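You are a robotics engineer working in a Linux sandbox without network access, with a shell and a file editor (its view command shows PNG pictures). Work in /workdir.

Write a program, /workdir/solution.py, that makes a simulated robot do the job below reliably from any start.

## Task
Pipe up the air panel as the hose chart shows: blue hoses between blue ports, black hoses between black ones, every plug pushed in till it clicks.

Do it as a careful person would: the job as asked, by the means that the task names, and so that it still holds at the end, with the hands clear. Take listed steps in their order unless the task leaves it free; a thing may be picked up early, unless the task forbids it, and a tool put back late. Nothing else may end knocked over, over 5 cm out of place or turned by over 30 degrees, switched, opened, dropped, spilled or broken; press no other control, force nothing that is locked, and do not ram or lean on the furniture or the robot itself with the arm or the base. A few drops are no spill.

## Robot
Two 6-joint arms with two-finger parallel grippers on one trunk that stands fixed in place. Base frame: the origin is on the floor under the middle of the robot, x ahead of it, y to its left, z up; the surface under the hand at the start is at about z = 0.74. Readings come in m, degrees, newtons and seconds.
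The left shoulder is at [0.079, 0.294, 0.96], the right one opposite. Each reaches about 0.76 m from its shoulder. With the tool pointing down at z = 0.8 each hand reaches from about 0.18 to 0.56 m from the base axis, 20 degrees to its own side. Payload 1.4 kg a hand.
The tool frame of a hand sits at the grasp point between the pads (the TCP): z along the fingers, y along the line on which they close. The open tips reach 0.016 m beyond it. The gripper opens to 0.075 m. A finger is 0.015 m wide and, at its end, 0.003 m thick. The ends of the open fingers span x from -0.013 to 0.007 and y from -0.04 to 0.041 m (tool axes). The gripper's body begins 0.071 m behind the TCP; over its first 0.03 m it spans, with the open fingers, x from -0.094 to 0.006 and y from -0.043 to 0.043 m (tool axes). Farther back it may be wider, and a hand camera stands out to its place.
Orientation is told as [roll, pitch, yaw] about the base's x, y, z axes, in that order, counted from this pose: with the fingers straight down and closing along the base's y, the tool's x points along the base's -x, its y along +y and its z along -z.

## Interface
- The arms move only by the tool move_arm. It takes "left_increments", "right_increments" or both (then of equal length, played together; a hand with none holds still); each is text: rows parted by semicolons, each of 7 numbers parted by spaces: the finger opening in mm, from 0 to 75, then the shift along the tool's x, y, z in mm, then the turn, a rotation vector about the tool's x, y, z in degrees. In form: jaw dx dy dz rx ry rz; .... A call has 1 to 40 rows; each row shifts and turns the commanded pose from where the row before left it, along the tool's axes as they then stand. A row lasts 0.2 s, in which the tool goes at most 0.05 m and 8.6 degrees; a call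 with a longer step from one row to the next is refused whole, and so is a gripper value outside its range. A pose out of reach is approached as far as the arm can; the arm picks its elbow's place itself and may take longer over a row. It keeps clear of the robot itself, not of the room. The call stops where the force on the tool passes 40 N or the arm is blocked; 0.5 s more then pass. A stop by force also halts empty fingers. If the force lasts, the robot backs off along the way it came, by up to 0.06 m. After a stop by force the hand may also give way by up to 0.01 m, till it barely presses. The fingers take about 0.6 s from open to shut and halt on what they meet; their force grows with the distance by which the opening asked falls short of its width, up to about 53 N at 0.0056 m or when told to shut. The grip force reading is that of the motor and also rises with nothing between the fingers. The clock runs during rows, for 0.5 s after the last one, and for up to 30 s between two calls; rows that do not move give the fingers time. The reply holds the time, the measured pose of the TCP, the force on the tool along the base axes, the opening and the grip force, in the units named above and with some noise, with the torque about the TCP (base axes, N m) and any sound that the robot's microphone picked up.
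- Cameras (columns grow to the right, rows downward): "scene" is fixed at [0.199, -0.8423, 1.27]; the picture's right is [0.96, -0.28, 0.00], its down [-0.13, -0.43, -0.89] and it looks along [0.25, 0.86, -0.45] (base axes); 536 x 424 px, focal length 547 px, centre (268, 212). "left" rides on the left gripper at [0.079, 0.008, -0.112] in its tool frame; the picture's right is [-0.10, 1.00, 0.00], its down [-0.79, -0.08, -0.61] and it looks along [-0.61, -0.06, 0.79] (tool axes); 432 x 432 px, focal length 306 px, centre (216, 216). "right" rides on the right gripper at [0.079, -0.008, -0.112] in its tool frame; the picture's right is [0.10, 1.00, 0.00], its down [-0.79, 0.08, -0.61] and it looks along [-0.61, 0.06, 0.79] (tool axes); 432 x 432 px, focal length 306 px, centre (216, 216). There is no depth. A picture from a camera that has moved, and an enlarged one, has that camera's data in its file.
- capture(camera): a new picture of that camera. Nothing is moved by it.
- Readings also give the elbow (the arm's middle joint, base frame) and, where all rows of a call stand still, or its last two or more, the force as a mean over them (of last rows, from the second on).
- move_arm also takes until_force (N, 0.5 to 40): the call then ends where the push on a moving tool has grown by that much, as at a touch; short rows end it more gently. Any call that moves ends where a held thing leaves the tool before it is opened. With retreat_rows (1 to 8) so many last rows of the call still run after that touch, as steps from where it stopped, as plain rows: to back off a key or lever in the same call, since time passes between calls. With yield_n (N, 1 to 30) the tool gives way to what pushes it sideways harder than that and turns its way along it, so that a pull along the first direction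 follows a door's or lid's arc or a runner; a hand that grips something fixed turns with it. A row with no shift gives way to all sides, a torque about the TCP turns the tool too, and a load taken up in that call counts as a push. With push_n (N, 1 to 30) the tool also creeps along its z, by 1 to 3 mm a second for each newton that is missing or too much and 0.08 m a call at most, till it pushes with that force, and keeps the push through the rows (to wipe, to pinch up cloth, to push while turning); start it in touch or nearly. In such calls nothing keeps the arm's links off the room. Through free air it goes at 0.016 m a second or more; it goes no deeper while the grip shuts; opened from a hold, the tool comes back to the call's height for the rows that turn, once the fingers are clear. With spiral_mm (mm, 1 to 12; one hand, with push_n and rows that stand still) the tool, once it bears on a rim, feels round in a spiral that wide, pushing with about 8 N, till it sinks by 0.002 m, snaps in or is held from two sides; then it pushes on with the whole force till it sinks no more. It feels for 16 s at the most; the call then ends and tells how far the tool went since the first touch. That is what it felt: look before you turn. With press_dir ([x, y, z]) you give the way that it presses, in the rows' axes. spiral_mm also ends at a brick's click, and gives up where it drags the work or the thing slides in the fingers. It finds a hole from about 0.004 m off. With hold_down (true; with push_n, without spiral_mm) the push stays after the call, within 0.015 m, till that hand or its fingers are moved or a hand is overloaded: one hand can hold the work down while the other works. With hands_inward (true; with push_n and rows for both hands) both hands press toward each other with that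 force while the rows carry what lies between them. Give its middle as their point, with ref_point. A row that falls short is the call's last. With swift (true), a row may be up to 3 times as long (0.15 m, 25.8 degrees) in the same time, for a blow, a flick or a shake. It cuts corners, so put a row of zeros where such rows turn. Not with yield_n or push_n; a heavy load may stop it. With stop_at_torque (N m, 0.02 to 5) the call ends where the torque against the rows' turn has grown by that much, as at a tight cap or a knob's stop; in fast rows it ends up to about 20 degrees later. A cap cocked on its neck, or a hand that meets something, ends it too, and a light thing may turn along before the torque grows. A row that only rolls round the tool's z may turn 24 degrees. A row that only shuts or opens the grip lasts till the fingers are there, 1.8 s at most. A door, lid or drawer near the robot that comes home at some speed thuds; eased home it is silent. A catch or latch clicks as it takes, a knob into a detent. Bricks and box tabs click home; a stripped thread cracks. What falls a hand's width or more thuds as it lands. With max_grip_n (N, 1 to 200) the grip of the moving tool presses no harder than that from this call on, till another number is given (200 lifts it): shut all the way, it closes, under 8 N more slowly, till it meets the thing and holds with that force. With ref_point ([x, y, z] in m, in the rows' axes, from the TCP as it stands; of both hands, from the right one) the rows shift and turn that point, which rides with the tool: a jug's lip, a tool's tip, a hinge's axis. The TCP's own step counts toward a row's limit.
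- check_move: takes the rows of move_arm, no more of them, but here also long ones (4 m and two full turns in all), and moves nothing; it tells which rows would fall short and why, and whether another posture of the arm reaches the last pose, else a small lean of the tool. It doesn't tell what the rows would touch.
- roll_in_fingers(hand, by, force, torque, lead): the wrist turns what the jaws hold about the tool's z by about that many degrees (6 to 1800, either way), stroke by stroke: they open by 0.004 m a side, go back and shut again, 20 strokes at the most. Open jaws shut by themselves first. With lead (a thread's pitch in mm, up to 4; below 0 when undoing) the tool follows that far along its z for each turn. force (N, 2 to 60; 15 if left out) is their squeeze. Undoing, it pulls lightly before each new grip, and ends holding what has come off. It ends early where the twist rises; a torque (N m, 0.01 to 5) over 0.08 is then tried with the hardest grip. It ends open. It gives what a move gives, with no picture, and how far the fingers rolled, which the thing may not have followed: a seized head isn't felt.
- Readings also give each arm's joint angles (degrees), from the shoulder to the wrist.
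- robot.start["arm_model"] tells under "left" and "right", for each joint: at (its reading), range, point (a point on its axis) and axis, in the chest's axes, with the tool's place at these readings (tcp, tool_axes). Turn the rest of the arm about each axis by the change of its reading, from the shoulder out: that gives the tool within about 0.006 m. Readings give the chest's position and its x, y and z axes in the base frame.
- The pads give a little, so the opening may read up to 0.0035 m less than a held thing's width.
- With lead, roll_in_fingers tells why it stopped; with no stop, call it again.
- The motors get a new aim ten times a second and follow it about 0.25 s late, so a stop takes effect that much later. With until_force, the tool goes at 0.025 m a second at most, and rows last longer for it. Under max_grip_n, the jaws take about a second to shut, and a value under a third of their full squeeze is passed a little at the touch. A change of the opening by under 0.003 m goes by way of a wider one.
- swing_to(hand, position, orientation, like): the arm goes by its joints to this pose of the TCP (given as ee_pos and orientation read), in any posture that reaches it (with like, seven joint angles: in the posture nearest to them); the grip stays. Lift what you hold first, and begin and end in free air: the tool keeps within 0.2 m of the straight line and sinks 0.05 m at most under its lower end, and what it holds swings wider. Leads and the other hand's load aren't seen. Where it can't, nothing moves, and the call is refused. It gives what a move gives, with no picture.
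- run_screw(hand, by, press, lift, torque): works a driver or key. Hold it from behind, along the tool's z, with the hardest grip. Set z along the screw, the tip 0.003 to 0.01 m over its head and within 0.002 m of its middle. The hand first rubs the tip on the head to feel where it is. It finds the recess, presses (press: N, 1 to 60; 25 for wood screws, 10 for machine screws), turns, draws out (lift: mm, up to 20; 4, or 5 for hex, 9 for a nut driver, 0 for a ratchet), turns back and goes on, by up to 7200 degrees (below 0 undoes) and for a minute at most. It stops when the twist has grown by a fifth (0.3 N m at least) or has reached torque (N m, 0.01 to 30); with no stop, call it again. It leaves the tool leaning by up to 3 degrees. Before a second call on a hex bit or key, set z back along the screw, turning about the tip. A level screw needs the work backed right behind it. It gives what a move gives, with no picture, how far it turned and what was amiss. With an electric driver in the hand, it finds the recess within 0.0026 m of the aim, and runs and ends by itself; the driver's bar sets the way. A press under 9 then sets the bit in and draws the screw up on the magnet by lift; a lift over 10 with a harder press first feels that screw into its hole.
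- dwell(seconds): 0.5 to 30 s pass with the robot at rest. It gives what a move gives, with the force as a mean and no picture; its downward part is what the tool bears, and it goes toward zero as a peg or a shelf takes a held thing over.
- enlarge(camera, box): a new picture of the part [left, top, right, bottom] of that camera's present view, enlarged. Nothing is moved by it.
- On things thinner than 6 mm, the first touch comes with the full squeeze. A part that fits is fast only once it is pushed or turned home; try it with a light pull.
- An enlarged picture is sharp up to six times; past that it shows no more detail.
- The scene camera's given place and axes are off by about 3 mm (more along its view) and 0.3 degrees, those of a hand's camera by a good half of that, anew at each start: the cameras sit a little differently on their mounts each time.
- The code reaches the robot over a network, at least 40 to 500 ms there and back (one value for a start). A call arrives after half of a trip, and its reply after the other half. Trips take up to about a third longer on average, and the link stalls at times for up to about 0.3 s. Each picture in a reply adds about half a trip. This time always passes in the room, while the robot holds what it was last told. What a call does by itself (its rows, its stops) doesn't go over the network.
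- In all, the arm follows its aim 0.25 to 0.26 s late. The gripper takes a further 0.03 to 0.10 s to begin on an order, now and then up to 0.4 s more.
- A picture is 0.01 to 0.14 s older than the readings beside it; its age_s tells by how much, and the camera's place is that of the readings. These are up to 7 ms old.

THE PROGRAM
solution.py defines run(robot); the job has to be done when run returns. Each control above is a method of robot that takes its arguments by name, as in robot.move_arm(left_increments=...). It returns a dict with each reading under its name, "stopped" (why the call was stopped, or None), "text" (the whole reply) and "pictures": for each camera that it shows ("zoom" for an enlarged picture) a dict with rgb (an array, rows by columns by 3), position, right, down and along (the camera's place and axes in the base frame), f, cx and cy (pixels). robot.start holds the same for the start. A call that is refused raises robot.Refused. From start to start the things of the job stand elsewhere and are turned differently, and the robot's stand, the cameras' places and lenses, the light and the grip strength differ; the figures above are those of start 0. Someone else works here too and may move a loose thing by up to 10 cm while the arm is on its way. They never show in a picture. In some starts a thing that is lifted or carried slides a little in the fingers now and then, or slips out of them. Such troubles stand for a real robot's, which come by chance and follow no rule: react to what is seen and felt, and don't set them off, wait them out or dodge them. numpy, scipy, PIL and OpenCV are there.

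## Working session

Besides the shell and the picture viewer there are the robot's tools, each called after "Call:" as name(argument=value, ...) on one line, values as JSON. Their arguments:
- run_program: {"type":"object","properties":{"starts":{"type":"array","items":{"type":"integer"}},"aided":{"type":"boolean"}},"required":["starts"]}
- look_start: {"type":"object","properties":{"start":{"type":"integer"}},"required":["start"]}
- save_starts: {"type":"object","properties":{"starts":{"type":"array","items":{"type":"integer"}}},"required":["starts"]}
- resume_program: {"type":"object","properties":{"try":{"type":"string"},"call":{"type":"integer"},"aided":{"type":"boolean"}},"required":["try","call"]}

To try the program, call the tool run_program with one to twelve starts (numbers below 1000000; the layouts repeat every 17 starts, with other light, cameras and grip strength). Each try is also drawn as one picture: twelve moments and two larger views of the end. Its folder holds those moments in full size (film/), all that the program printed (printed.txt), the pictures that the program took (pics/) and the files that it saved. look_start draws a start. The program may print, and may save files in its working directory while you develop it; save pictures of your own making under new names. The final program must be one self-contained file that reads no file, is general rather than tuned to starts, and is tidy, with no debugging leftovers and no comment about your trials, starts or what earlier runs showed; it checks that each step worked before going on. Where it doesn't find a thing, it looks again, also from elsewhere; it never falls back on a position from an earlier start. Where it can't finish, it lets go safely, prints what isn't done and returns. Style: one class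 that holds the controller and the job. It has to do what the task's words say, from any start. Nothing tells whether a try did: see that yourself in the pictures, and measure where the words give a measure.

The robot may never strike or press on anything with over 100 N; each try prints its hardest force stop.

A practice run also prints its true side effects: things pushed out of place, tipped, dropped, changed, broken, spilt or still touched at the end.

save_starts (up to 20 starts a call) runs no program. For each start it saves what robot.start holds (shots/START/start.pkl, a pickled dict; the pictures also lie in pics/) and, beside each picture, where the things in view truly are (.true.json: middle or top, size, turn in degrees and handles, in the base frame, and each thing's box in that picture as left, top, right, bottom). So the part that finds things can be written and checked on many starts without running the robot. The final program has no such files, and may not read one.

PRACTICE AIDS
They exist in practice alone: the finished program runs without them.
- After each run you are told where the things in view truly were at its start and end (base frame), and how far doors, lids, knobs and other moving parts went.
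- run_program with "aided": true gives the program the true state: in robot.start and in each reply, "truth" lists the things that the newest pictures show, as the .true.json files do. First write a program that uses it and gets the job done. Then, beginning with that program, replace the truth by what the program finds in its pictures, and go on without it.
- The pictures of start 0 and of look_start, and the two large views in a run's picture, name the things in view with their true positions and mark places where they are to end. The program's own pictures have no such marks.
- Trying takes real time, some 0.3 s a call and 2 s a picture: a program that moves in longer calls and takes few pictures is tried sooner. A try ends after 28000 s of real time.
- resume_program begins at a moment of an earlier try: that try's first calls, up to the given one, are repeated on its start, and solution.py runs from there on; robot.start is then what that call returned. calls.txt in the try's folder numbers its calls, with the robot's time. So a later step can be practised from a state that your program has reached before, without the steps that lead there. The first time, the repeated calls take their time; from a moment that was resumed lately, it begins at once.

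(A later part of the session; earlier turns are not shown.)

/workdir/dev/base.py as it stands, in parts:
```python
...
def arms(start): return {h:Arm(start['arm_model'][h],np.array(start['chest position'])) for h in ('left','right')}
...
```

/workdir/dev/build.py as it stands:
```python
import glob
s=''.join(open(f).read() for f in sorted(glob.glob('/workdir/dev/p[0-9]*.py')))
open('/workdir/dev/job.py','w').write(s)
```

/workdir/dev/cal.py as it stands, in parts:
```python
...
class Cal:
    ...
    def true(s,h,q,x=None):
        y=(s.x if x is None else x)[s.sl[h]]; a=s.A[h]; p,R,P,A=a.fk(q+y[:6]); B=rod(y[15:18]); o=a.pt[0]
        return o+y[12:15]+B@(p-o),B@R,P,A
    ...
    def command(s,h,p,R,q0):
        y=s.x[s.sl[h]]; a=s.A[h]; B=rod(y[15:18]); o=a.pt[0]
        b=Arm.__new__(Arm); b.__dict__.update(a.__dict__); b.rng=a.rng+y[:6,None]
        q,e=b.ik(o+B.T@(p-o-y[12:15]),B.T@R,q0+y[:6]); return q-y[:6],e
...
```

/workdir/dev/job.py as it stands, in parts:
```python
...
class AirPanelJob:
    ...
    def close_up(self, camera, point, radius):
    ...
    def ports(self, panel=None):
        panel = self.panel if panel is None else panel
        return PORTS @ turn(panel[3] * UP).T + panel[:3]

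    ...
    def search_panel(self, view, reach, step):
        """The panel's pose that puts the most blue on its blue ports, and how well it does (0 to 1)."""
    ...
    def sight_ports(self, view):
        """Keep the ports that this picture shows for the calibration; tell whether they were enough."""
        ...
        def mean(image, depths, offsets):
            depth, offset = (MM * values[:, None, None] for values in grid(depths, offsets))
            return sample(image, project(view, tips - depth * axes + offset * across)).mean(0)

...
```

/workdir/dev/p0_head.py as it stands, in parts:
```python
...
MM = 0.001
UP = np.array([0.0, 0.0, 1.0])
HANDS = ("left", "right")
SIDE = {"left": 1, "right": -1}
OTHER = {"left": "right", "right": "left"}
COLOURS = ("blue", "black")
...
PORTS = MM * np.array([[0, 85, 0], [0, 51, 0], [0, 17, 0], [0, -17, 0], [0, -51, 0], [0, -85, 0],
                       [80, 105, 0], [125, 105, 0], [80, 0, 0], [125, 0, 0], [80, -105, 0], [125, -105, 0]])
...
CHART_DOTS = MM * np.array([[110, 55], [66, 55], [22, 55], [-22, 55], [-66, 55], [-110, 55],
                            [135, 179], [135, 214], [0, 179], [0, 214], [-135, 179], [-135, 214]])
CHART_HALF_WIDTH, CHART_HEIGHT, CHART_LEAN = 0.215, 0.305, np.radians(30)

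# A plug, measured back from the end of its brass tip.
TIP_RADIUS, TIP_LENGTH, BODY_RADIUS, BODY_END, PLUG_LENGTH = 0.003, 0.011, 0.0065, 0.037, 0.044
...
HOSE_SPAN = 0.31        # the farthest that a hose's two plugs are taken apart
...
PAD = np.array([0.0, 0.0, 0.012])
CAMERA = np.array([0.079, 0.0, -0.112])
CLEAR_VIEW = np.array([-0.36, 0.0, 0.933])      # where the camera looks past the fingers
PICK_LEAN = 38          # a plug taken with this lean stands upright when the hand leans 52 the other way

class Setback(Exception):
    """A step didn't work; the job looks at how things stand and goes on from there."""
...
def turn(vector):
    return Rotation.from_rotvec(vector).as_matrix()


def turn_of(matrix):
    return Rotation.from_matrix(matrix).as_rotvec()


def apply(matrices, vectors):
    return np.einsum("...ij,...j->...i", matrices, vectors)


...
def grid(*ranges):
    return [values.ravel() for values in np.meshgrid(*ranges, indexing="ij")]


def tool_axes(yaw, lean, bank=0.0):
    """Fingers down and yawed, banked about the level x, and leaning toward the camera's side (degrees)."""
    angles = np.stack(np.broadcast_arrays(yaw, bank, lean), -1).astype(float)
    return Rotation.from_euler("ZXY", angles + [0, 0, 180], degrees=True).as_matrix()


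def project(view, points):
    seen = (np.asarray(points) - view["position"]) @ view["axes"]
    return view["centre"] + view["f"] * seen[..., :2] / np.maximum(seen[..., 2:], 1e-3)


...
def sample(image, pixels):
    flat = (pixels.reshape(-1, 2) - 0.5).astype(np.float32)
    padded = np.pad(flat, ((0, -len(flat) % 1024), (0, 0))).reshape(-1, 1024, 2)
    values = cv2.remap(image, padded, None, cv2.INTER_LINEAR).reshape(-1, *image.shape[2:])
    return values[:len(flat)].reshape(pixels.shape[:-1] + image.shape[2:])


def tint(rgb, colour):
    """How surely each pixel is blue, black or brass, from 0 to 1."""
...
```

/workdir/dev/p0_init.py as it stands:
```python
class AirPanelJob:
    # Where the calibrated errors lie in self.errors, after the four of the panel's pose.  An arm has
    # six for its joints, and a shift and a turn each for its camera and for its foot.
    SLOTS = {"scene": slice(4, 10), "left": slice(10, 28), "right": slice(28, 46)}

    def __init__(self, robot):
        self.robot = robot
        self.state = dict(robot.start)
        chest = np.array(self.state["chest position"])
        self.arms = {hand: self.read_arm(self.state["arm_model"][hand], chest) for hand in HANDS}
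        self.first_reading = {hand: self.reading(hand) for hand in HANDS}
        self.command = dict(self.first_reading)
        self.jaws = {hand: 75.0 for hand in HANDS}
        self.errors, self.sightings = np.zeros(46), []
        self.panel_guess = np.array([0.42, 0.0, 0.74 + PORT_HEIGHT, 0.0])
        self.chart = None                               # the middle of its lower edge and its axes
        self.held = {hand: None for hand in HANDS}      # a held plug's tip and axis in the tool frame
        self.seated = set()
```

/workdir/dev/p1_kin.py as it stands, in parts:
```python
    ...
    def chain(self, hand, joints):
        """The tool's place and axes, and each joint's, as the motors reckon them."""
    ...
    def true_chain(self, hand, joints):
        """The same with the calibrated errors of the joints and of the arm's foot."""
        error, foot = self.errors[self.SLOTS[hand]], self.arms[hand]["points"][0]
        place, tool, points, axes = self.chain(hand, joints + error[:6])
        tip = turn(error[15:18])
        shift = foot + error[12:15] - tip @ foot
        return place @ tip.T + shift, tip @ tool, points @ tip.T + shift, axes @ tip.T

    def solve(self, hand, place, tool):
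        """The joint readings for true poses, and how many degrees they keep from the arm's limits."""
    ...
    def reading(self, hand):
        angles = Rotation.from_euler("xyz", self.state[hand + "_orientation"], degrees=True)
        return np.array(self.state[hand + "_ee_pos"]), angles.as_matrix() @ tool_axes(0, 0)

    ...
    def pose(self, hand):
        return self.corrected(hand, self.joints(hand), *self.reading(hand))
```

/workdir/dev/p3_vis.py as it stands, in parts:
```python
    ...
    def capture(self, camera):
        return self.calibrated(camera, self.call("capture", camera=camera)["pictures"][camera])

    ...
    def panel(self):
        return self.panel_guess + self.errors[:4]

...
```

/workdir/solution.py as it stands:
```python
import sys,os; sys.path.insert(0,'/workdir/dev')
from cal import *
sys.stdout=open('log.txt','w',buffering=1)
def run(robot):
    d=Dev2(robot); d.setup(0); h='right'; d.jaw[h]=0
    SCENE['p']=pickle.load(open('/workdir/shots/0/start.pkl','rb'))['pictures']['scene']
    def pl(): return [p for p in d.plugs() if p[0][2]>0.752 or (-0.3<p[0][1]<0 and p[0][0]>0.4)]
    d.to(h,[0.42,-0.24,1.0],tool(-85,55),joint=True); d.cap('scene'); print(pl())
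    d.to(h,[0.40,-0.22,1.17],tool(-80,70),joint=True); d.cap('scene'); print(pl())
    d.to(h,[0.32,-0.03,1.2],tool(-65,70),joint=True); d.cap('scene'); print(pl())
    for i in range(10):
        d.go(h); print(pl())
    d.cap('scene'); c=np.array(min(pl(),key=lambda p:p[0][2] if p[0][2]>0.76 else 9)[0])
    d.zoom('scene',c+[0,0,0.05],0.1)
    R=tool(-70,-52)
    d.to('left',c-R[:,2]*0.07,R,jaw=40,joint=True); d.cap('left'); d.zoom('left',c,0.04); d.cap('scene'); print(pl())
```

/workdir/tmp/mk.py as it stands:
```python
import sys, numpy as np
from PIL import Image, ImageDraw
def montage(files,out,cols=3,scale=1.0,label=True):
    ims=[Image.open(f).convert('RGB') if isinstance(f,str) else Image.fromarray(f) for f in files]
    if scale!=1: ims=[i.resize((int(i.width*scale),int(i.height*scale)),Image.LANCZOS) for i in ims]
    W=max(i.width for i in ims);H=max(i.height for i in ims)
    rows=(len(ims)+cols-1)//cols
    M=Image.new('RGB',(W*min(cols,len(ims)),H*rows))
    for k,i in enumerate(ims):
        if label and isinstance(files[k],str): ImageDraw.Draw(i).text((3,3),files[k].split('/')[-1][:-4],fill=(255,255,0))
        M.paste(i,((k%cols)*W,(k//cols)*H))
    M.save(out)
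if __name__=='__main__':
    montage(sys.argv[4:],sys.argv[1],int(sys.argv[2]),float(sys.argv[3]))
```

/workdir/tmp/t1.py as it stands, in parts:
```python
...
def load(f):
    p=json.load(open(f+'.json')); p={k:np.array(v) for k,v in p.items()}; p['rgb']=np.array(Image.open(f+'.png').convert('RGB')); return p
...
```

View /workdir/start0/pics/000_scene.png

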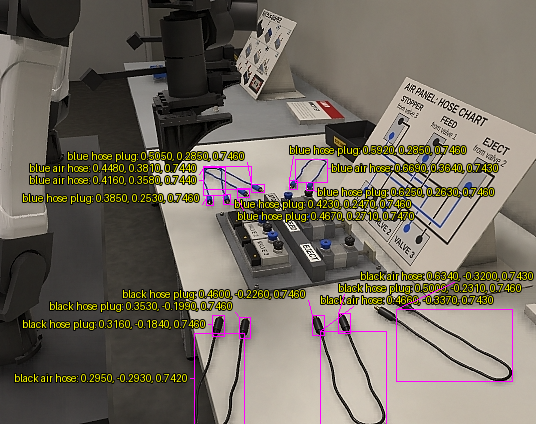

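```bash
cd /workdir && ls runs/007_start0/pics runs/008_start0/pics runs/009_start0/pics runs/009_start0 | grep -v json | tr '\n' ' '; python3 tmp/mk.py tmp/a.png 3 1 runs/007_start0/pics/015_*.png runs/007_start0/pics/022_*.png runs/008_start0/pics/027_*.png runs/008_start0/pics/034_*.png runs/008_start0/pics/042_*.png runs/009_start0/pics/039_*.png; python3 -c "
import json
for t in json.load(open('shots/0/pics/000_scene.true.json')): print(t)
"
```

```text
runs/007_start0/pics: 000_left.png 000_right.png 000_scene.png 004_right.png 006_right.png 007_zoom.png 009_right.png 010_zoom.png 015_zoom.png 016_scene.png 019_scene.png 021_right.png 022_zoom.png 023_zoom.png 024_scene.png  runs/008_start0/pics: 025_scene.png 027_zoom.png 028_zoom.png 034_zoom.png 035_zoom.png 042_zoom.png 043_zoom.png 048_right.png 050_right.png 051_zoom.png  runs/009_start0: calls.txt film film.png log.txt pics printed.txt solution.py  runs/009_start0/pics: 017_scene.png 019_scene.png 021_scene.png 023_scene.png 035_scene.png 036_zoom.png 038_left.png 039_zoom.png 040_scene.png time_s
things
```

View /workdir/tmp/a.png

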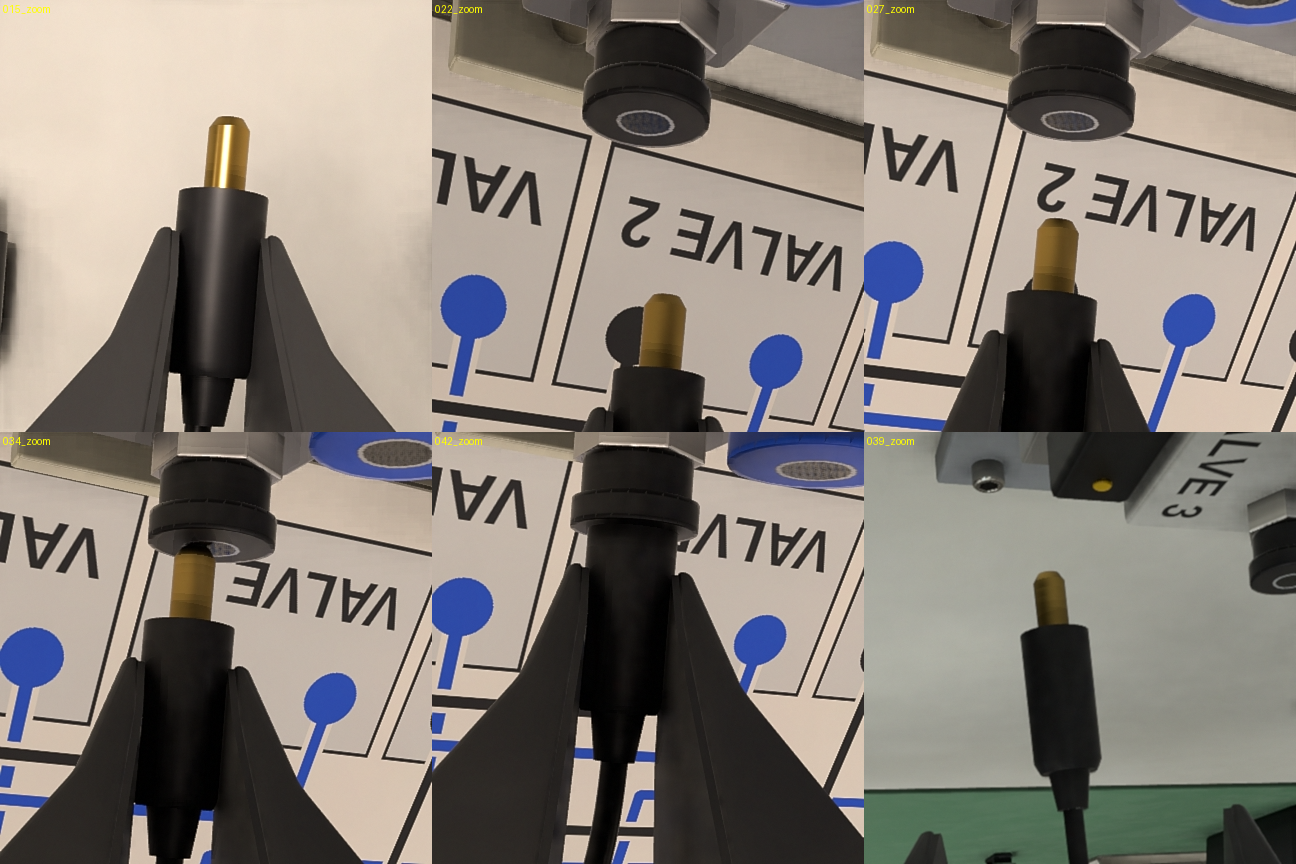

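```bash
cd /workdir && python3 - <<'E'
import json,pickle,numpy as np
d=json.load(open('shots/0/pics/000_scene.true.json'))
names=set()
for t in d['things']:
    if t['name'] not in names: print(t); names.add(t['name'])
import collections
c=collections.Counter()
for s in range(17):
    for cam in ('scene','left','right'):
        for t in json.load(open(f'shots/{s}/pics/000_{cam}.true.json'))['things']: c[t['name']]+=1
print(c)
st=pickle.load(open('shots/0/start.pkl','rb')); print(st['arm_model']['left'])
print(json.load(open('runs/008_start0/pics/027_zoom.json')))
E
cat runs/008_start0/log.txt | cut -c1-220 | head -50
```

```text
{'name': 'blue air hose', 'centre': [0.416, 0.358, 0.744], 'corners': [[0.388, 0.273, 0.746], [0.424, 0.267, 0.746], [0.445, 0.429, 0.743], [0.414, 0.435, 0.747]], 'top_z': 0.747, 'box': [203, 167, 225, 195]}
{'name': 'blue hose plug', 'centre': [0.385, 0.253, 0.746], 'size': [0.013, 0.013, 0.044], 'yaw': -6.0, 'tilt': 90, 'foot_top_z': [0.739, 0.754], 'box': [206, 195, 213, 205]}
{'name': 'black air hose', 'centre': [0.295, -0.293, 0.742], 'corners': [[0.255, -0.358, 0.736], [0.284, -0.37, 0.743], [0.346, -0.218, 0.746], [0.308, -0.203, 0.746]], 'top_z': 0.746, 'box': [194, 333, 244, 424]}
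{'name': 'black hose plug', 'centre': [0.316, -0.184, 0.746], 'size': [0.013, 0.013, 0.044], 'yaw': -22.0, 'tilt': 90, 'foot_top_z': [0.738, 0.754], 'box': [212, 315, 224, 336]}
Counter({'blue hose plug': 297, 'black hose plug': 210, 'blue air hose': 153, 'black air hose': 153})
{'at': [16.99, 14.46, 0.0, 88.55, 76.51, 89.64, 16.51], 'range': [[-148.0, 173.0], [-88.0, 118.0], [0.0, 0.0], [2.0, 175.0], [-88.0, 88.0], [2.0, 178.0], [-118.0, 118.0]], 'point': [[0.06, 0.3, -0.0409], [0.0791, 0.2941, 0.0], [0.0791, 0.2941, 0.0], [0.1422, 0.2749, 0.2556], [0.3834, 0.2012, 0.2589], [0.4217, 0.1895, 0.1853], [0.3842, 0.2007, 0.1496]], 'axis': [[0.0, 0.0, -1.0], [0.2922, 0.9564, 0.0], [0.0, 0.0, 0.0], [0.2922, 0.9564, 0.0], [0.2922, 0.9564, 0.0], [0.9563, -0.2922, 0.0083], [-0.0061, 0.0084, 0.9999]], 'slides': [False, False, False, False, False, False, False], 'tcp': [0.341, 0.2, 0.0184], 'tool_axes': [[-0.9999, 0.0083, -0.0062], [0.0083, 0.9999, -0.0084], [0.0061, -0.0084, -0.9999]]}
{'position': [0.443, -0.1408, 0.8498], 'right': [-0.4281, 0.9013, -0.0663], 'down': [-0.0138, 0.0668, 0.9977], 'along': [0.9037, 0.428, -0.0162], 'f': 1033.6, 'cx': 173.8, 'cy': 482.6, 'age_s': 0.072}
t24.4 right at [ 0.567  -0.0826  0.8419] err [1.3 0.  0.9] [ 0.1 -0.2 -0.6] F [-0.3, 0.6, 3.2] w 0.0117 53.5 
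[([0.475, -0.201, 0.747], 110.0, 90), ([0.575, -0.076, 0.833], 10.0, 2)] [ 0.5714 -0.0762  0.7947]
t26.3 right at [ 0.567  -0.0832  0.8385] err [ 1.3 -0.6  1.5] [ 0.1 -0.2 -0.7] F [-1.6, -0.9, 2.1] w 0.0117 53.5 
[([0.475, -0.201, 0.747], 110.0, 90), ([0.575, -0.077, 0.83], 10.0, 2)]
t27.7 right at [ 0.5678 -0.084   0.8355] err [ 2.1 -1.4  2.5] [ 0.1 -0.3 -0.8] F [-1.0, 0.3, 2.4] w 0.0117 52.8 
[([0.475, -0.201, 0.747], 110.0, 90), ([0.575, -0.077, 0.827], 10.0, 2)]
t29.2 right at [ 0.5676 -0.0837  0.8315] err [ 1.9 -1.1  2.5] [ 0.1 -0.3 -0.7] F [0.3, 0.2, 2.7] w 0.0117 53.4 
[([0.475, -0.201, 0.747], 110.0, 90), ([0.576, -0.077, 0.823], 10.0, 2)]
t30.6 right at [ 0.5672 -0.0832  0.8273] err [ 1.5 -0.6  2.3] [ 0.1 -0.3 -0.7] F [1.4, -0.3, 2.9] w 0.0117 52.8 
[([0.475, -0.201, 0.747], 110.0, 90), ([0.575, -0.078, 0.819], 10.0, 2)]
t32.5 right at [ 0.5688 -0.0832  0.8254] err [ 3.1 -0.6  4.4] [ 0.3 -0.6 -0.7] F [-1.9, 0.2, 4.0] w 0.0117 52.9 
[([0.475, -0.201, 0.747], 110.0, 90), ([0.577, -0.076, 0.818], 10.0, 1)]
t34.0 right at [ 0.5684 -0.0824  0.8226] err [2.7 0.2 5.6] [ 0.5 -0.4 -0.5] F [-3.9, 0.3, 5.0] w 0.0117 52.5 
[([0.475, -0.201, 0.747], 110.0, 90), ([0.576, -0.075, 0.815], 10.0, 2)]
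t35.4 right at [ 0.5686 -0.0823  0.8203] err [2.9 0.3 7.3] [ 0.5 -0.4 -0.5] F [-5.4, -1.6, 9.3] w 0.0117 53.2 
[([0.475, -0.201, 0.747], 110.0, 90), ([0.576, -0.075, 0.813], 10.0, 2)]
t36.9 right at [ 0.5683 -0.082   0.8178] err [2.6 0.6 8.8] [ 0.5 -0.5 -0.5] F [-6.6, -1.7, 13.3] w 0.0117 53.2 
[([0.475, -0.201, 0.747], 110.0, 90), ([0.576, -0.075, 0.811], 10.0, 2)]
t38.3 right at [ 0.5683 -0.082   0.8138] err [2.6 0.6 8.8] [ 0.5 -0.4 -0.5] F [-12.2, -5.0, 13.7] w 0.0117 52.8 {'heard': 'snap'}
[([0.475, -0.201, 0.747], 110.0, 90), ([0.576, -0.075, 0.807], 10.0, 2)]
t39.6 right at [ 0.5687 -0.0816  0.8159] err [3.  1.  2.9] [ 0.5 -0.4 -0.5] F [-6.0, -1.2, 3.0] w 0.0117 52.8 
t41.9 right at [ 0.5681 -0.081   0.816 ] err [2.4 1.6 3. ] [ 0.6 -0.4 -0.3] F [0.2, -0.4, -0.5] w 0.0236 0.0 
t43.1 right at [ 0.534  -0.0961  0.8445] err [4.2 1.7 0.2] [ 0.5 -0.5 -0.4] F [6.2, 2.5, -3.3] w 0.0236 0.0 
t45.4 right at [ 0.417  -0.1969  0.9489] err [7.2 0.9 4.6] [ 0.7 -2.1 -1.9] F [3.9, 2.2, 1.3] w 0.0236 0.1 
[([0.476, -0.202, 0.747], 110.0, 90), ([0.575, -0.075, 0.807], 10.0, 2)]
```

```bash
cd /workdir && cat runs/006_start0/solution.py; cat tmp/chart.py; python3 - <<'E'
import json,pickle,numpy as np
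np.set_printoptions(precision=2,suppress=True,linewidth=220)
for s in range(17):
    P={}
    for cam in ('scene','left','right'):
        for t in json.load(open(f'shots/{s}/pics/000_{cam}.true.json'))['things']:
            if 'plug' in t['name']: P[tuple(t['centre'])]=t['name'][:3]
    b=np.array([p for p in P if P[p]=='blu']); k=np.array([p for p in P if P[p]=='bla'])
    print(s,len(b),b.min(0)[:2],b.max(0)[:2],len(k),k.min(0)[:2],k.max(0)[:2])
E
```

```text
import sys,os; sys.path.insert(0,'/workdir/dev')
from vis import *
def run(robot):
    d=Dev(robot); A=arms(robot.start); rec=[]
    pan,sc=panel_coarse(robot.start['pictures']['scene'],[0.42,-0.05,0.799,0],(0.15,0.2))
    print(pan,sc)
    C=pan[:3]+[0.05,0,0]
    rng=np.random.RandomState(1)
    for h,g in (('right',-1),('left',1)):
        o='left' if h=='right' else 'right'
        d.go(o,[0.26,-0.45*g,0.98],tool(0,0))
        if h=='right': rec.append(('scene',d.zoom('scene',C,0.13),dict(d.s)))
        n=0
        for tr in range(3000):
            R=tool(-g*rng.uniform(-60,130),rng.uniform(-55,35),rng.uniform(-20,20)); dist=rng.uniform(.2,.34)
            look=R@unit(LOOK[h]+[0.3,0,0.15])
            if look[2]>-0.6: continue
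            p=C-look*dist-R@CAM[h]
            if p[2]<0.86 or p[0]>pan[0]+0.1 or p[0]<0.25: continue
            q0=q6(d.s,h); q,e=A[h].ik(p,R,q0)
            if e>1e-3 or np.min(np.minimum(q-A[h].rng[:,0],A[h].rng[:,1]-q))<0.12 or np.abs(q-q0).max()>1.8: continue
            rows=[]
            for t in np.linspace(0,1,7)[1:]: rows+=d.rows(h,*A[h].fk(q0+(q-q0)*t)[:2],jaw=75)
            if min(A[h].fk(q0+(q-q0)*t)[0][2] for t in np.linspace(0,1,7))<0.84: print('low')
            d.say(h,d.send(h,rows+[[75,0,0,0,0,0,0]]*2))
            rec.append((h,d.cap(h),dict(d.s))); n+=1
            if n==14: break
    for r in rec: r[2].pop('pictures',None)
    pickle.dump((pan,robot.start['arm_model'],rec),open('rec.pkl','wb'))
import sys; sys.path.insert(0,'dev'); sys.path.insert(0,'tmp')
from cal import *
from mk import montage
import json
from PIL import Image
def load(f):
    p=json.load(open(f+'.json')); p={k:np.array(v) for k,v in p.items()}; p['rgb']=np.array(Image.open(f+'.png').convert('RGB')); return p
p=load('runs/003_start0/pics/004_zoom')
# blue dots + bottom corner in that zoom
U=np.array([(270,121),(332,163),(411,214),(222,220),(257,254),(298,291)],float)
b=cv2.morphologyEx((blueness(p['rgb'])>0.4).astype(np.uint8),cv2.MORPH_OPEN,cv2.getStructuringElement(cv2.MORPH_ELLIPSE,(7,7)))
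n,l,st,ce=cv2.connectedComponentsWithStats(b); U=np.array([ce[np.argmin(np.linalg.norm(ce-u,axis=1))]+.5 for u in U])
def frame(x):
    R=rv([0,0,x[2]])@rv([0,x[3],0]); return np.array([x[0],x[1],0.742]),R[:,1],R[:,2]
def res(x):
    o,ey,ez=frame(x); a,b,h1,h2,c=x[4:9]
    P=[o+ey*y+ez*h1 for y in (a,0,-a)]+[o+ey*(y+c)+ez*h2 for y in (b,0,-b)]
    r=list((proj(p,np.array(P))-U).ravel()); w,H=x[9:11]
    r+=list(proj(p,o-ey*w)-[353,421])+list(proj(p,o+ey*w)-[163,229])+list(proj(p,o+ey*w+ez*H)-[298,13])
    return r
S=least_squares(res,[0.66,0,0,0.4,.13,.08,.17,.06,.02,.21,.3]); print(S.x,np.degrees(S.x[2:4]),S.fun)
o,ey,ez=frame(S.x)
Y,Z=np.meshgrid(np.arange(.23,-.23,-.0005),np.arange(.32,-.01,-.0005))
im=samp(p['rgb'],proj(p,o+Y[...,None]*ey+Z[...,None]*ez)); Image.fromarray(im).save('tmp/a.png')
0 6 [0.39 0.25] [0.62 0.28] 4 [ 0.32 -0.23] [ 0.5  -0.18]
1 6 [0.27 0.12] [0.55 0.16] 4 [ 0.26 -0.27] [ 0.45 -0.24]
2 6 [0.36 0.18] [0.62 0.21] 4 [ 0.38 -0.27] [ 0.49 -0.25]
3 3 [0.36 0.12] [0.51 0.16] 6 [ 0.39 -0.37] [ 0.64 -0.32]
4 6 [0.26 0.01] [0.55 0.14] 4 [ 0.33 -0.38] [ 0.46 -0.33]
5 6 [0.32 0.08] [0.7  0.21] 4 [ 0.31 -0.24] [ 0.51 -0.16]
6 6 [0.29 0.17] [0.51 0.22] 4 [ 0.23 -0.3 ] [ 0.38 -0.23]
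7 6 [0.33 0.14] [0.54 0.21] 4 [ 0.28 -0.27] [ 0.46 -0.22]
8 6 [0.35 0.14] [0.59 0.19] 4 [ 0.33 -0.3 ] [ 0.47 -0.29]
9 6 [0.31 0.02] [0.57 0.13] 4 [ 0.37 -0.37] [ 0.52 -0.34]
10 6 [0.26 0.2 ] [0.65 0.25] 4 [ 0.29 -0.22] [ 0.46 -0.18]
11 6 [0.32 0.18] [0.55 0.21] 4 [ 0.26 -0.27] [ 0.46 -0.16]
12 6 [0.37 0.16] [0.59 0.21] 4 [ 0.32 -0.27] [ 0.4  -0.19]
13 6 [0.28 0.06] [0.54 0.08] 4 [ 0.32 -0.38] [ 0.44 -0.36]
14 6 [0.31 0.09] [0.54 0.15] 4 [ 0.26 -0.34] [ 0.45 -0.33]
15 6 [0.33 0.23] [0.6  0.29] 4 [ 0.34 -0.23] [ 0.51 -0.17]
16 6 [0.25 0.15] [0.52 0.18] 4 [ 0.27 -0.31] [ 0.39 -0.31]
```

```bash
cd /workdir && cat > dev/p2_move.py <<'E'

    # ---------------------------------------------------------------- keeping clear

    def balls(self, hand, joints):
        """The centres of the balls that cover a hand and its arm."""
        place, tool, points, _ = self.true_chain(hand, joints)
        local = HAND_BALLS[:, :3] + np.outer(HAND_BALLS[:, 4], [0, MM * max(self.jaws[hand], 13) / 2, 0])
        return np.concatenate([place[..., None, :] + local @ np.swapaxes(tool, -1, -2), ARM_BALLS @ points], -2)

    def room(self, points):
        """How far these points are from the table, the panel, the seated plugs, the chart and the trunk."""
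        def from_box(local, low, high):
            beyond = np.maximum(low - local, local - high)
            return np.linalg.norm(np.maximum(beyond, 0), axis=-1) + np.minimum(beyond.max(-1), 0)

        on_panel = (points - self.panel[:3]) @ turn(self.panel[3] * UP)
        foot, axes = self.chart or (np.r_[self.panel[:2] + [0.21, 0], self.table], chart_axes(0.0))
        gaps = [points[..., 2] - self.table, from_box(on_panel, *PANEL_BOX),
                from_box((points - foot) @ axes, [-CHART_HALF_WIDTH, 0, -0.3], [CHART_HALF_WIDTH, CHART_HEIGHT, 0]),
                *(from_box(points, *box) for box in TRUNK_BOXES),
                *(from_box(on_panel - PORTS[k], [0, 0, 0], [0, 0, 0.05]) - BODY_RADIUS for k in self.seated)]
        return np.min(gaps, 0)

    def clearance(self, hand, joints, other_joints=None, tips=True):
        """The least gap between an arm and anything else, the other arm included."""
        mine = self.balls(hand, joints)
        theirs = self.balls(OTHER[hand], self.aim[OTHER[hand]] if other_joints is None else other_joints)
        apart = np.linalg.norm(mine[..., None, :] - theirs[..., None, :, :], axis=-1) - BALL_RADII
        return (np.minimum(self.room(mine), apart.min(-1)) - BALL_RADII)[..., 0 if tips else TIP_BALLS:].min(-1)

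    def rate(self, hand, places, tools, gap=0.03, **how):
        """The joints for these poses, and a rating: 1 with room to spare, under 0 where it can't be done."""
        joints, margin = self.solve(hand, places, tools)
        return joints, np.minimum(np.minimum((margin - 3) / 12, self.clearance(hand, joints, **how) / gap), 1)

    # ---------------------------------------------------------------- moving

    def call(self, control, **arguments):
        reply = getattr(self.robot, control)(**arguments)
        self.state.update(reply)
        return reply

    def rows(self, hand, joints):
        lines = []
        for place, tool in zip(*self.chain(hand, joints)[:2]):
            last_place, last_tool = self.command[hand]
            row = [self.jaws[hand], *((place - last_place) @ last_tool / MM), *np.degrees(turn_of(last_tool.T @ tool))]
            lines.append(" ".join(f"{value:.4f}" for value in row))
            self.command[hand] = place, tool
        return "; ".join(lines)

    def play(self, paths, step=0.04, rest=1, **options):
        """Follow joint paths of equal length, gently at both ends; gives the last reply."""
        effort = 1e-6
        for hand, path in paths.items():
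            places, tools = self.chain(hand, path)[:2]
            turns = np.linalg.norm(turn_of(tools[1:] @ np.swapaxes(tools[:-1], 1, 2)), axis=1)
            effort = np.max(np.broadcast_arrays(effort, np.linalg.norm(np.diff(places, axis=0), axis=1) / step,
                                                np.degrees(turns) / 7.5, abs(np.diff(path, axis=0)).max(1) / 0.15), 0)
        done = np.r_[0, np.cumsum(effort)]
        count = int(1.3 * done[-1]) + 1
        share = np.r_[np.arange(1, count + 1) / count, np.ones(rest)]
        share = share - 0.25 * np.sin(2 * np.pi * share) / (2 * np.pi)
        paths = {hand: np.column_stack([np.interp(share * done[-1], done, joint) for joint in path.T])
                 for hand, path in paths.items()}
        for first in range(0, len(share), 40):
            parts = {hand: np.vstack([self.aim[hand], path[first:first + 40]]) for hand, path in paths.items()}
            rows = {hand + "_increments": self.rows(hand, part[1:]) for hand, part in parts.items()}
            reply = self.call("move_arm", **rows, **options)
            for hand, part in parts.items():
                self.aim[hand] = part[-1]
                if reply["stopped"]:
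                    self.take_up(hand, part)
            if reply["stopped"]:
                if "until_force" not in options:
                    raise Setback("the move was stopped: " + reply["stopped"])
                break
        return reply

    def take_up(self, hand, path):
        """After a stop the robot aims at the place on its path to which it had got."""
        path = np.concatenate(np.linspace(path[:-1], path[1:], 20, axis=1))
        places, tools = self.chain(hand, path)[:2]
        place, tool = self.reading(hand)
        misses = np.linalg.norm(places - place, axis=1) + 0.07 * np.linalg.norm(tools - tool, axis=(1, 2))
        self.aim[hand] = path[np.argmin(misses)] if misses.min() < 0.02 else self.joints(hand)
        self.command[hand] = self.chain(hand, self.aim[hand])[:2]

    def travel(self, goals, step=0.04):
        """Take one or both arms to these joint angles, on a curve that keeps clear of everything."""
        share, random = np.linspace(0, 1, 25)[:, None], np.random.RandomState(0)
        best = {hand: np.zeros(6) for hand in goals}
        for spread in (0, 0.4, 0.25, 0.15, 0.08):
            sizes = spread * np.linspace(0, 1, 40 if spread else 1)[:, None, None]
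            bows = {hand: best[hand] + sizes * random.normal(size=(len(sizes), 1, 6)) for hand in goals}
            paths = {hand: self.aim[hand] + share * (goals[hand] - self.aim[hand]) + 4 * share * (1 - share) * bows[hand]
                     for hand in goals}
            gaps = np.min([self.clearance(hand, paths[hand], paths.get(OTHER[hand])) for hand in goals], 0)
            wanted = np.minimum(np.minimum(gaps[:, :1] + 0.2 * share.T, gaps[:, -1:] + 0.2 * (1 - share.T)), 0.06)
            lack = np.maximum(wanted - gaps, 0).max(1)
            for hand, path in paths.items():
                low, high = self.arms[hand]["range"].T
                lack += np.maximum(np.maximum(low + 0.03 - path, path - high + 0.03), 0).max((1, 2))
            if all(self.held.values()):
                ends = [self.true_chain(hand, paths.get(hand, self.aim[hand]))[0] for hand in HANDS]
                span = np.linalg.norm(ends[0] - ends[1], axis=-1)
                lack += np.maximum(span - np.maximum(span[:, :1], HOSE_SPAN), 0).max(1)
            k = np.argmin(lack + 0.02 * sum(np.linalg.norm(bow[:, 0], axis=1) for bow in bows.values()))
            best = {hand: bows[hand][k, 0] for hand in goals}
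            if lack[k] < 0.003:
                break
        if gaps[k].min() < min(gaps[k, 0], gaps[k, -1], 0.01) - 0.005:
            raise Setback("there is no clear way for the arm")
        self.play({hand: path[k] for hand, path in paths.items()}, step)
        for hand in goals:
            place, tool = self.command[hand]
            self.command[hand] = place + 0.3 * (self.reading(hand)[0] - place), tool

    def aimed(self, hand):
        return self.true_chain(hand, self.aim[hand])[:2]

    def glide(self, hand, shift, rotation=np.zeros(3), step=0.02, **options):
        """Shift and turn the hand's aim along a straight line."""
        place, tool = self.aimed(hand)
        share = np.linspace(0, 1, 12)[:, None]
        path, margin = self.solve(hand, place + share * shift, turn(share * rotation) @ tool)
        if margin[-1] < min(margin[0], 0) - 1 or abs(np.diff(path, axis=0)).max() > 0.5:
            raise Setback("a pose is out of reach")
        return self.play({hand: path + (1 - share) * (self.aim[hand] - path[0])}, step, **options)

    def reach(self, hand, place, tool, within=0.001, step=0.02):
        """Go straight to a true pose, making up for the lag that the motors tell."""
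        for gain in (1, 0.8, 0.7, 0.6):
            now, axes = self.pose(hand)
            shift, rotation = place - now, turn_of(tool @ axes.T)
            if np.linalg.norm(shift) < within and np.linalg.norm(rotation) < 0.03:
                break
            self.glide(hand, gain * shift, gain * rotation, step)

    def set_jaws(self, hand, opening, rest=1):
        self.jaws[hand] = opening
        self.play({hand: np.array([self.aim[hand]] * 2)}, rest=rest)

    def look_at(self, hand, point, distance, yaw, lean):
        """A picture of this point from about this yaw and lean of the hand, or None."""
        off_yaw, off_lean, factor = grid(np.arange(-90, 91, 15), np.arange(-30, 31, 10), [1, 0.8, 1.25])
        tools = tool_axes(yaw + off_yaw, lean + off_lean)
        places = point - apply(tools, distance * factor[:, None] * CLEAR_VIEW + CAMERA)
        joints, rating = self.rate(hand, places, tools, 0.08 if self.seated else 0.05)
        best = np.argmax(rating - abs(off_yaw) / 300 - abs(off_lean) / 100 - abs(factor - 1) - 5 * (rating < 0.2))
        if rating[best] < 0.2:
            return None
        self.travel({hand: joints[best]})
        return self.capture(hand)

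    def rest_joints(self, hand):
        return self.solve(hand, np.array([0.3, 0.36 * SIDE[hand], 1.04]), tool_axes(0, -15))[0]

    def park(self, *hands):
        self.travel({hand: self.rest_joints(hand) for hand in hands})
E
python3 - <<'E'
import re
p='/workdir/dev/p0_head.py'; s=open(p).read()
s=s.replace('''PICK_LEAN = 38 ''','''@@PICK_LEAN = 38 ''')
i=s.index('@@'); j=s.index('\n',i)+1
line=s[i+2:j]
s=s[:i]+line+'''
# Balls that cover the hand: place, radius and the jaw with which they move; the fingertips come first.
HAND_BALLS = np.array([[x * MM, side * y * MM, z * MM, radius * MM, side * moves] for x, y, z, radius, moves in (
    (1, 2, 11, 5, 1), (-4, 4, -2, 11, 1), (-12, 8, -22, 17, 1), (-10, 12, -50, 20, 1), (-42, 12, -52, 18, 1),
    (-16, 30, -88, 24, 0), (-70, 30, -88, 24, 0), (-43, 4, -125, 32, 0), (40, 4, -125, 12, 0), (85, 8, -120, 20, 0))
    for side in (-1, 1)])
TIP_BALLS = 6
# Balls along the arm, as blends of the joints' places.
ARM_BALLS = np.array([(1 - share) * np.eye(6)[k] + share * np.eye(6)[k + 1] for k, share in (
    (1, 0.6), (2, 0), (2, 0.25), (2, 0.5), (2, 0.75), (3, 0), (4, 0), (4, 1))])
BALL_RADII = np.r_[HAND_BALLS[:, 3], MM * np.array([42, 48, 52, 48, 44, 42, 38, 36])]
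PANEL_BOX = ([-0.045, -0.135, -1], [0.165, 0.135, 0])
TRUNK_BOXES = (([-1, -0.45, 0], [0.16, 0.45, 0.85]), ([-1, -0.12, 0], [0.06, 0.12, 2]))
'''+s[j:]
s=s.replace('''def project(view''','''def chart_axes(yaw):
    """To the chart's left, up along its face, and out of it."""
    return turn(yaw * UP) @ turn([0, CHART_LEAN, 0]) @ [[0, 0, -1], [1, 0, 0], [0, 1, 0]]


def project(view''')
open(p,'w').write(s)
p='/workdir/dev/p0_init.py'; s=open(p).read()
s=s.replace('''        self.jaws =''','''        self.aim = {hand: self.joints(hand) for hand in HANDS}
        self.jaws =''')
open(p,'w').write(s)
E
python3 tmp/mk.py tmp/a.png 2 1 runs/009_start0/pics/040_scene.png runs/009_start0/pics/036_zoom.png; ls runs/009_start0/film; python3 -c "
from PIL import Image; print(Image.open('runs/009_start0/film.png').size)"
```

```text
00_0s.png
01_7s.png
02_12s.png
03_15s.png
04_18s.png
05_21s.png
06_21s.png
07_24s.png
08_29s.png
09_33s.png
10_38s.png
11_38s.png
(1280, 1000)
```

View /workdir/runs/009_start0/film.png

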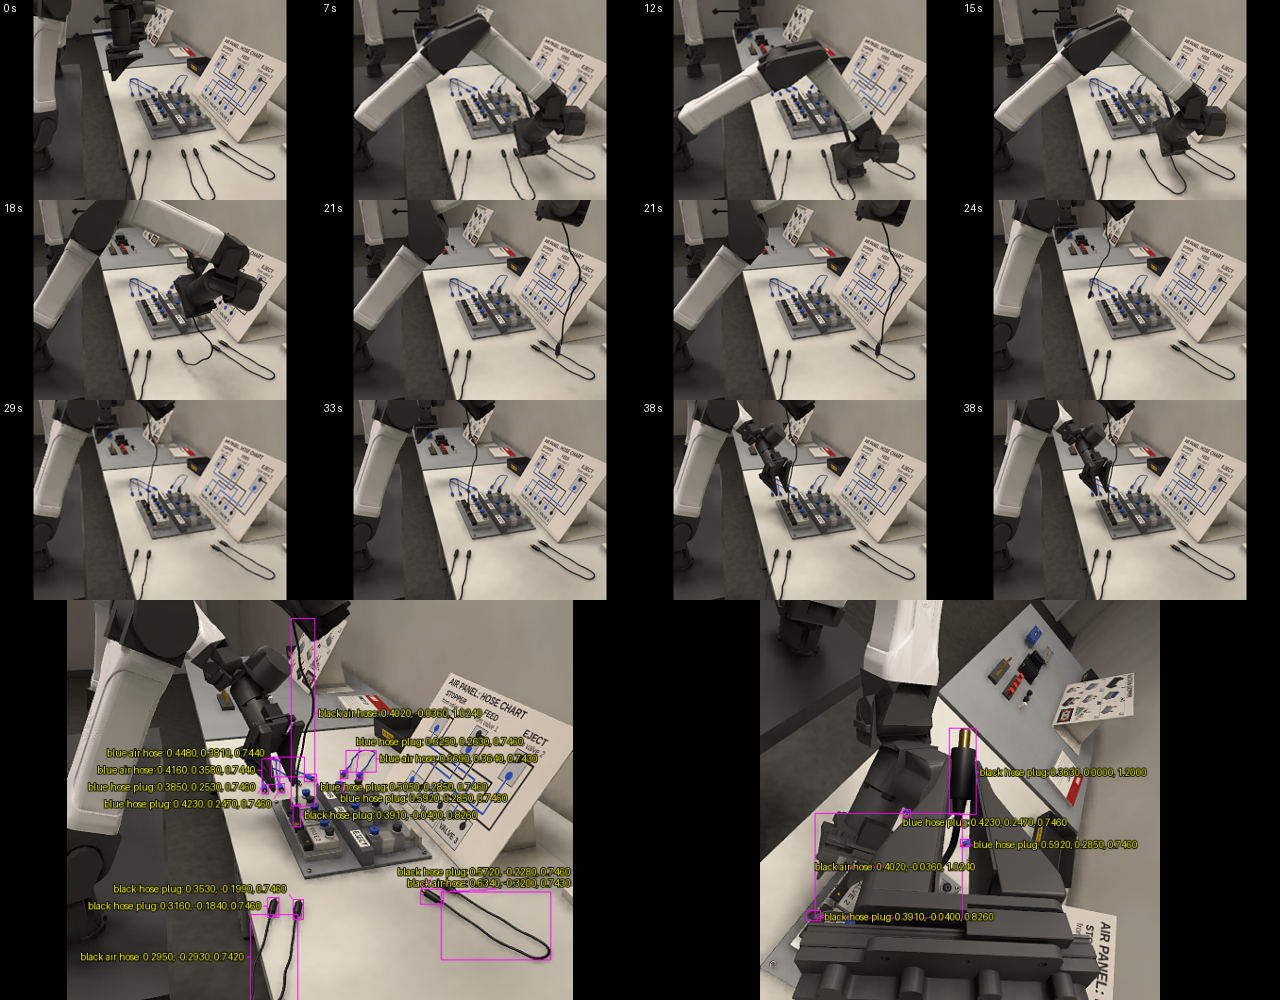

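```bash
cd /workdir && cat > dev/p4_chart.py <<'E'

    # ---------------------------------------------------------------- getting ready

    def find_panel(self):
        for camera in ("scene", *HANDS):
            view = self.capture(camera) if camera == "scene" else self.look_at(camera, self.panel[:3], 0.4, 0, 0)
            pose, score = self.search_panel(view, 0.22, 0.004) if view else (None, 0)
            if score > 0.35:
                self.panel_guess = pose
                return
        raise Setback("the panel isn't to be seen")

    def calibrate(self):
        """Show the ports to each hand's camera from several sides."""
        middle = self.ports().mean(0)
        self.sight_ports(self.close_up("scene", middle, 0.13))
        for hand in HANDS:
            sighted = 0
            for yaw, lean in ((100, 30), (45, 10), (-30, 25), (-75, -20), (-25, -25), (10, -10), (-50, 0), (70, 20)):
                view = self.look_at(hand, middle, 0.25, yaw * SIDE[hand], lean)
                sighted += bool(view and self.sight_ports(view))
                if sighted == 5:
                    break
            self.park(hand)
            if sighted < 3:
                raise Setback(f"the {hand} camera doesn't make out the ports")

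    def find_chart(self, view):
        """Note where the chart stands; gives the mapping from the chart to this picture, or None."""
        pixel = view["f"] / np.linalg.norm(self.panel[:3] + [0.3, 0, 0.05] - view["position"])
        disc = cv2.getStructuringElement(cv2.MORPH_ELLIPSE, (int(0.011 * pixel) | 1,) * 2)
        dots = [cv2.morphologyEx(tint(view["rgb"], colour), cv2.MORPH_OPEN, disc) for colour in COLOURS]
        dots = [cv2.GaussianBlur(image, (0, 0), 0.004 * pixel) - cv2.GaussianBlur(image, (0, 0), 0.02 * pixel)
                for image in dots]
        x, y = grid(np.arange(0.12, 0.4, 0.004), np.arange(-0.14, 0.14, 0.004))
        feet, best = np.column_stack([self.panel[0] + x, self.panel[1] + y, self.table + 0 * x]), (-1,)
        for axes in (chart_axes(yaw) for yaw in np.radians(np.arange(-14, 15, 2))):
            pixels = project(view, feet[:, None] + CHART_DOTS @ axes[:, :2].T)
            score = np.mean([sample(dots[k], pixels[:, k::2]).mean(1) for k in (0, 1)], 0)
            k = np.argmax(score)
            best = max(best, (score[k], feet[k], axes, pixels[k]), key=lambda entry: entry[0])
        score, foot, axes, pixels = best
        around = np.column_stack(grid(*[np.linspace(-0.014, 0.014, 15) * pixel] * 2))
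        for _ in range(3):
            weights = np.array([np.maximum(sample(dots[k % 2], pixels[k] + around), 0) ** 2 + 1e-9 for k in range(12)])
            pixels = pixels + weights @ around / weights.sum(1, keepdims=True)
        mapping, agree = cv2.findHomography(CHART_DOTS, pixels, cv2.RANSAC, 0.003 * pixel)
        if score < 0.25 or mapping is None or agree.sum() < 9:
            return None
        self.chart = foot, axes
        return mapping

    @staticmethod
    def trace_line(ink, mapping, cylinder, valve):
        """How surely a line runs from a cylinder's dot down, across and down again to a valve's dot."""
        def inked(points):
            return sample(ink, cv2.perspectiveTransform(points.reshape(1, -1, 2), mapping).reshape(points.shape))

        start, end = CHART_DOTS[cylinder] - [CHART_JOG * (cylinder % 2), 0], CHART_DOTS[valve]
        heights = np.arange(end[1] + 0.016, CHART_DOTS[6, 1] - 0.014, 0.001)
        first, second = (np.column_stack([np.full(len(heights), dot[0]), heights]) for dot in (start, end))
        legs = [inked(np.linspace(a, b, 30)).mean(0) for a, b in ((start + 0 * first, first), (first, second),
                                                                  (second, end + 0 * first))]
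        onward, down = np.array([np.sign(end[0] - start[0]), 0]), np.array([0, -1])
        beyond = [inked(corner + np.outer(np.linspace(0.006, 0.016, 6), way)[:, None]).mean(0)
                  for corner, way in ((first, down), (first, -onward), (second, onward), (second, -down))]
        return np.max(np.min(legs, 0) - 0.15 * np.sum(beyond, 0))

    def read_chart(self):
        """The pairs of ports that the chart joins."""
        for yaw, lean, hand in itertools.product((-20, -45), (-45, -30), HANDS):
            foot, axes = self.chart or self.likely_chart()
            view = self.look_at(hand, foot + 0.13 * axes[:, 1], 0.4, yaw * SIDE[hand], lean)
            mapping = self.find_chart(view) if view else None
            self.park(hand)
            pairs = []
            for k, colour in enumerate(COLOURS if mapping is not None else ()):
                ink = cv2.dilate(tint(view["rgb"], colour), np.ones((2, 2)))
                lines = np.array([[self.trace_line(ink, mapping, 6 + 2 * cylinder + k, 2 * valve + k)
                                   for valve in range(3)] for cylinder in range(3)])
                orders = sorted((lines[range(3), order].mean(), order) for order in itertools.permutations(range(3)))
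                if orders[-1][0] > max(0.4, orders[-2][0] + 0.1):
                    pairs += [(2 * valve + k, 6 + 2 * cylinder + k) for cylinder, valve in enumerate(orders[-1][1])]
            if len(pairs) == 6:
                return pairs
        raise Setback("the chart can't be read")

    def likely_chart(self):
        return np.r_[self.panel[:2] + [0.22, 0], self.table], chart_axes(0.0)
E
sed -i 's/foot, axes = self.chart or (np.r_\[self.panel\[:2\] + \[0.21, 0\], self.table\], chart_axes(0.0))/foot, axes = self.chart or self.likely_chart()/' dev/p2_move.py
python3 - <<'E'
p='/workdir/dev/p0_head.py'; s=open(p).read()
s=s.replace('''np.radians(30)
''','''np.radians(30)
CHART_JOG = 0.036       # a black line leaves its cylinder's dot sideways by this much
''')
open(p,'w').write(s)
E
cat > solution.py <<'E'
import sys,os,pickle; sys.path.insert(0,'/workdir/dev')
from job import *
np.set_printoptions(precision=4,suppress=True,linewidth=200)
sys.stdout=open('log.txt','w',buffering=1)
def run(robot):
    j=AirPanelJob(robot); V=[]
    cal=j.calibrated
    oc=j.call
    def call(name,**k):
        r=oc(name,**k)
        if name in('capture','enlarge'):
            c=k['camera']; V.append((c,r['pictures']['zoom' if name=='enlarge' else c],None if c=='scene' else j.joints(c),r.get('truth')))
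        else: print('%.1f'%r['t'],name,[ (h,np.round((j.reading(h)[0]-j.command[h][0])*1000,1)) for h in HANDS],r['stopped'])
        return r
    j.call=call
    try:
        j.park(*HANDS); j.find_panel(); print(j.panel); j.calibrate(); print(j.panel,[(s[0],len(s[3])) for s in j.sightings])
        try: print(j.read_chart(),j.chart)
        except Setback as e: print(e)
        for h in HANDS:
            for dx in (-0.02,0.17):
                j.look_at(h,np.r_[j.panel[:2]+[dx,0.22*SIDE[h]],j.table],0.3,90*SIDE[h],20)
            j.park(h)
        for h,k,yaw in (('left',0,-45),('left',7,-60),('right',10,45),('right',5,30)):
            R=tool_axes(yaw,-52); P=j.ports()[k]
            q,ra=j.rate(h,P+0.055*UP-R@PAD,R); print(ra)
            if ra>0:
                j.travel({h:q}); j.close_up(h,P+0.015*UP,0.03); j.reach(h,P+0.035*UP-R@PAD,R); j.close_up(h,P+0.01*UP,0.025); j.park(h)
    finally:
        pickle.dump((j.panel_guess,j.errors,j.chart,V),open('rec.pkl','wb'))
E
python3 dev/build.py && python3 -c "import sys; sys.path.insert(0,'dev'); import job"
```

```text
(no output)
```

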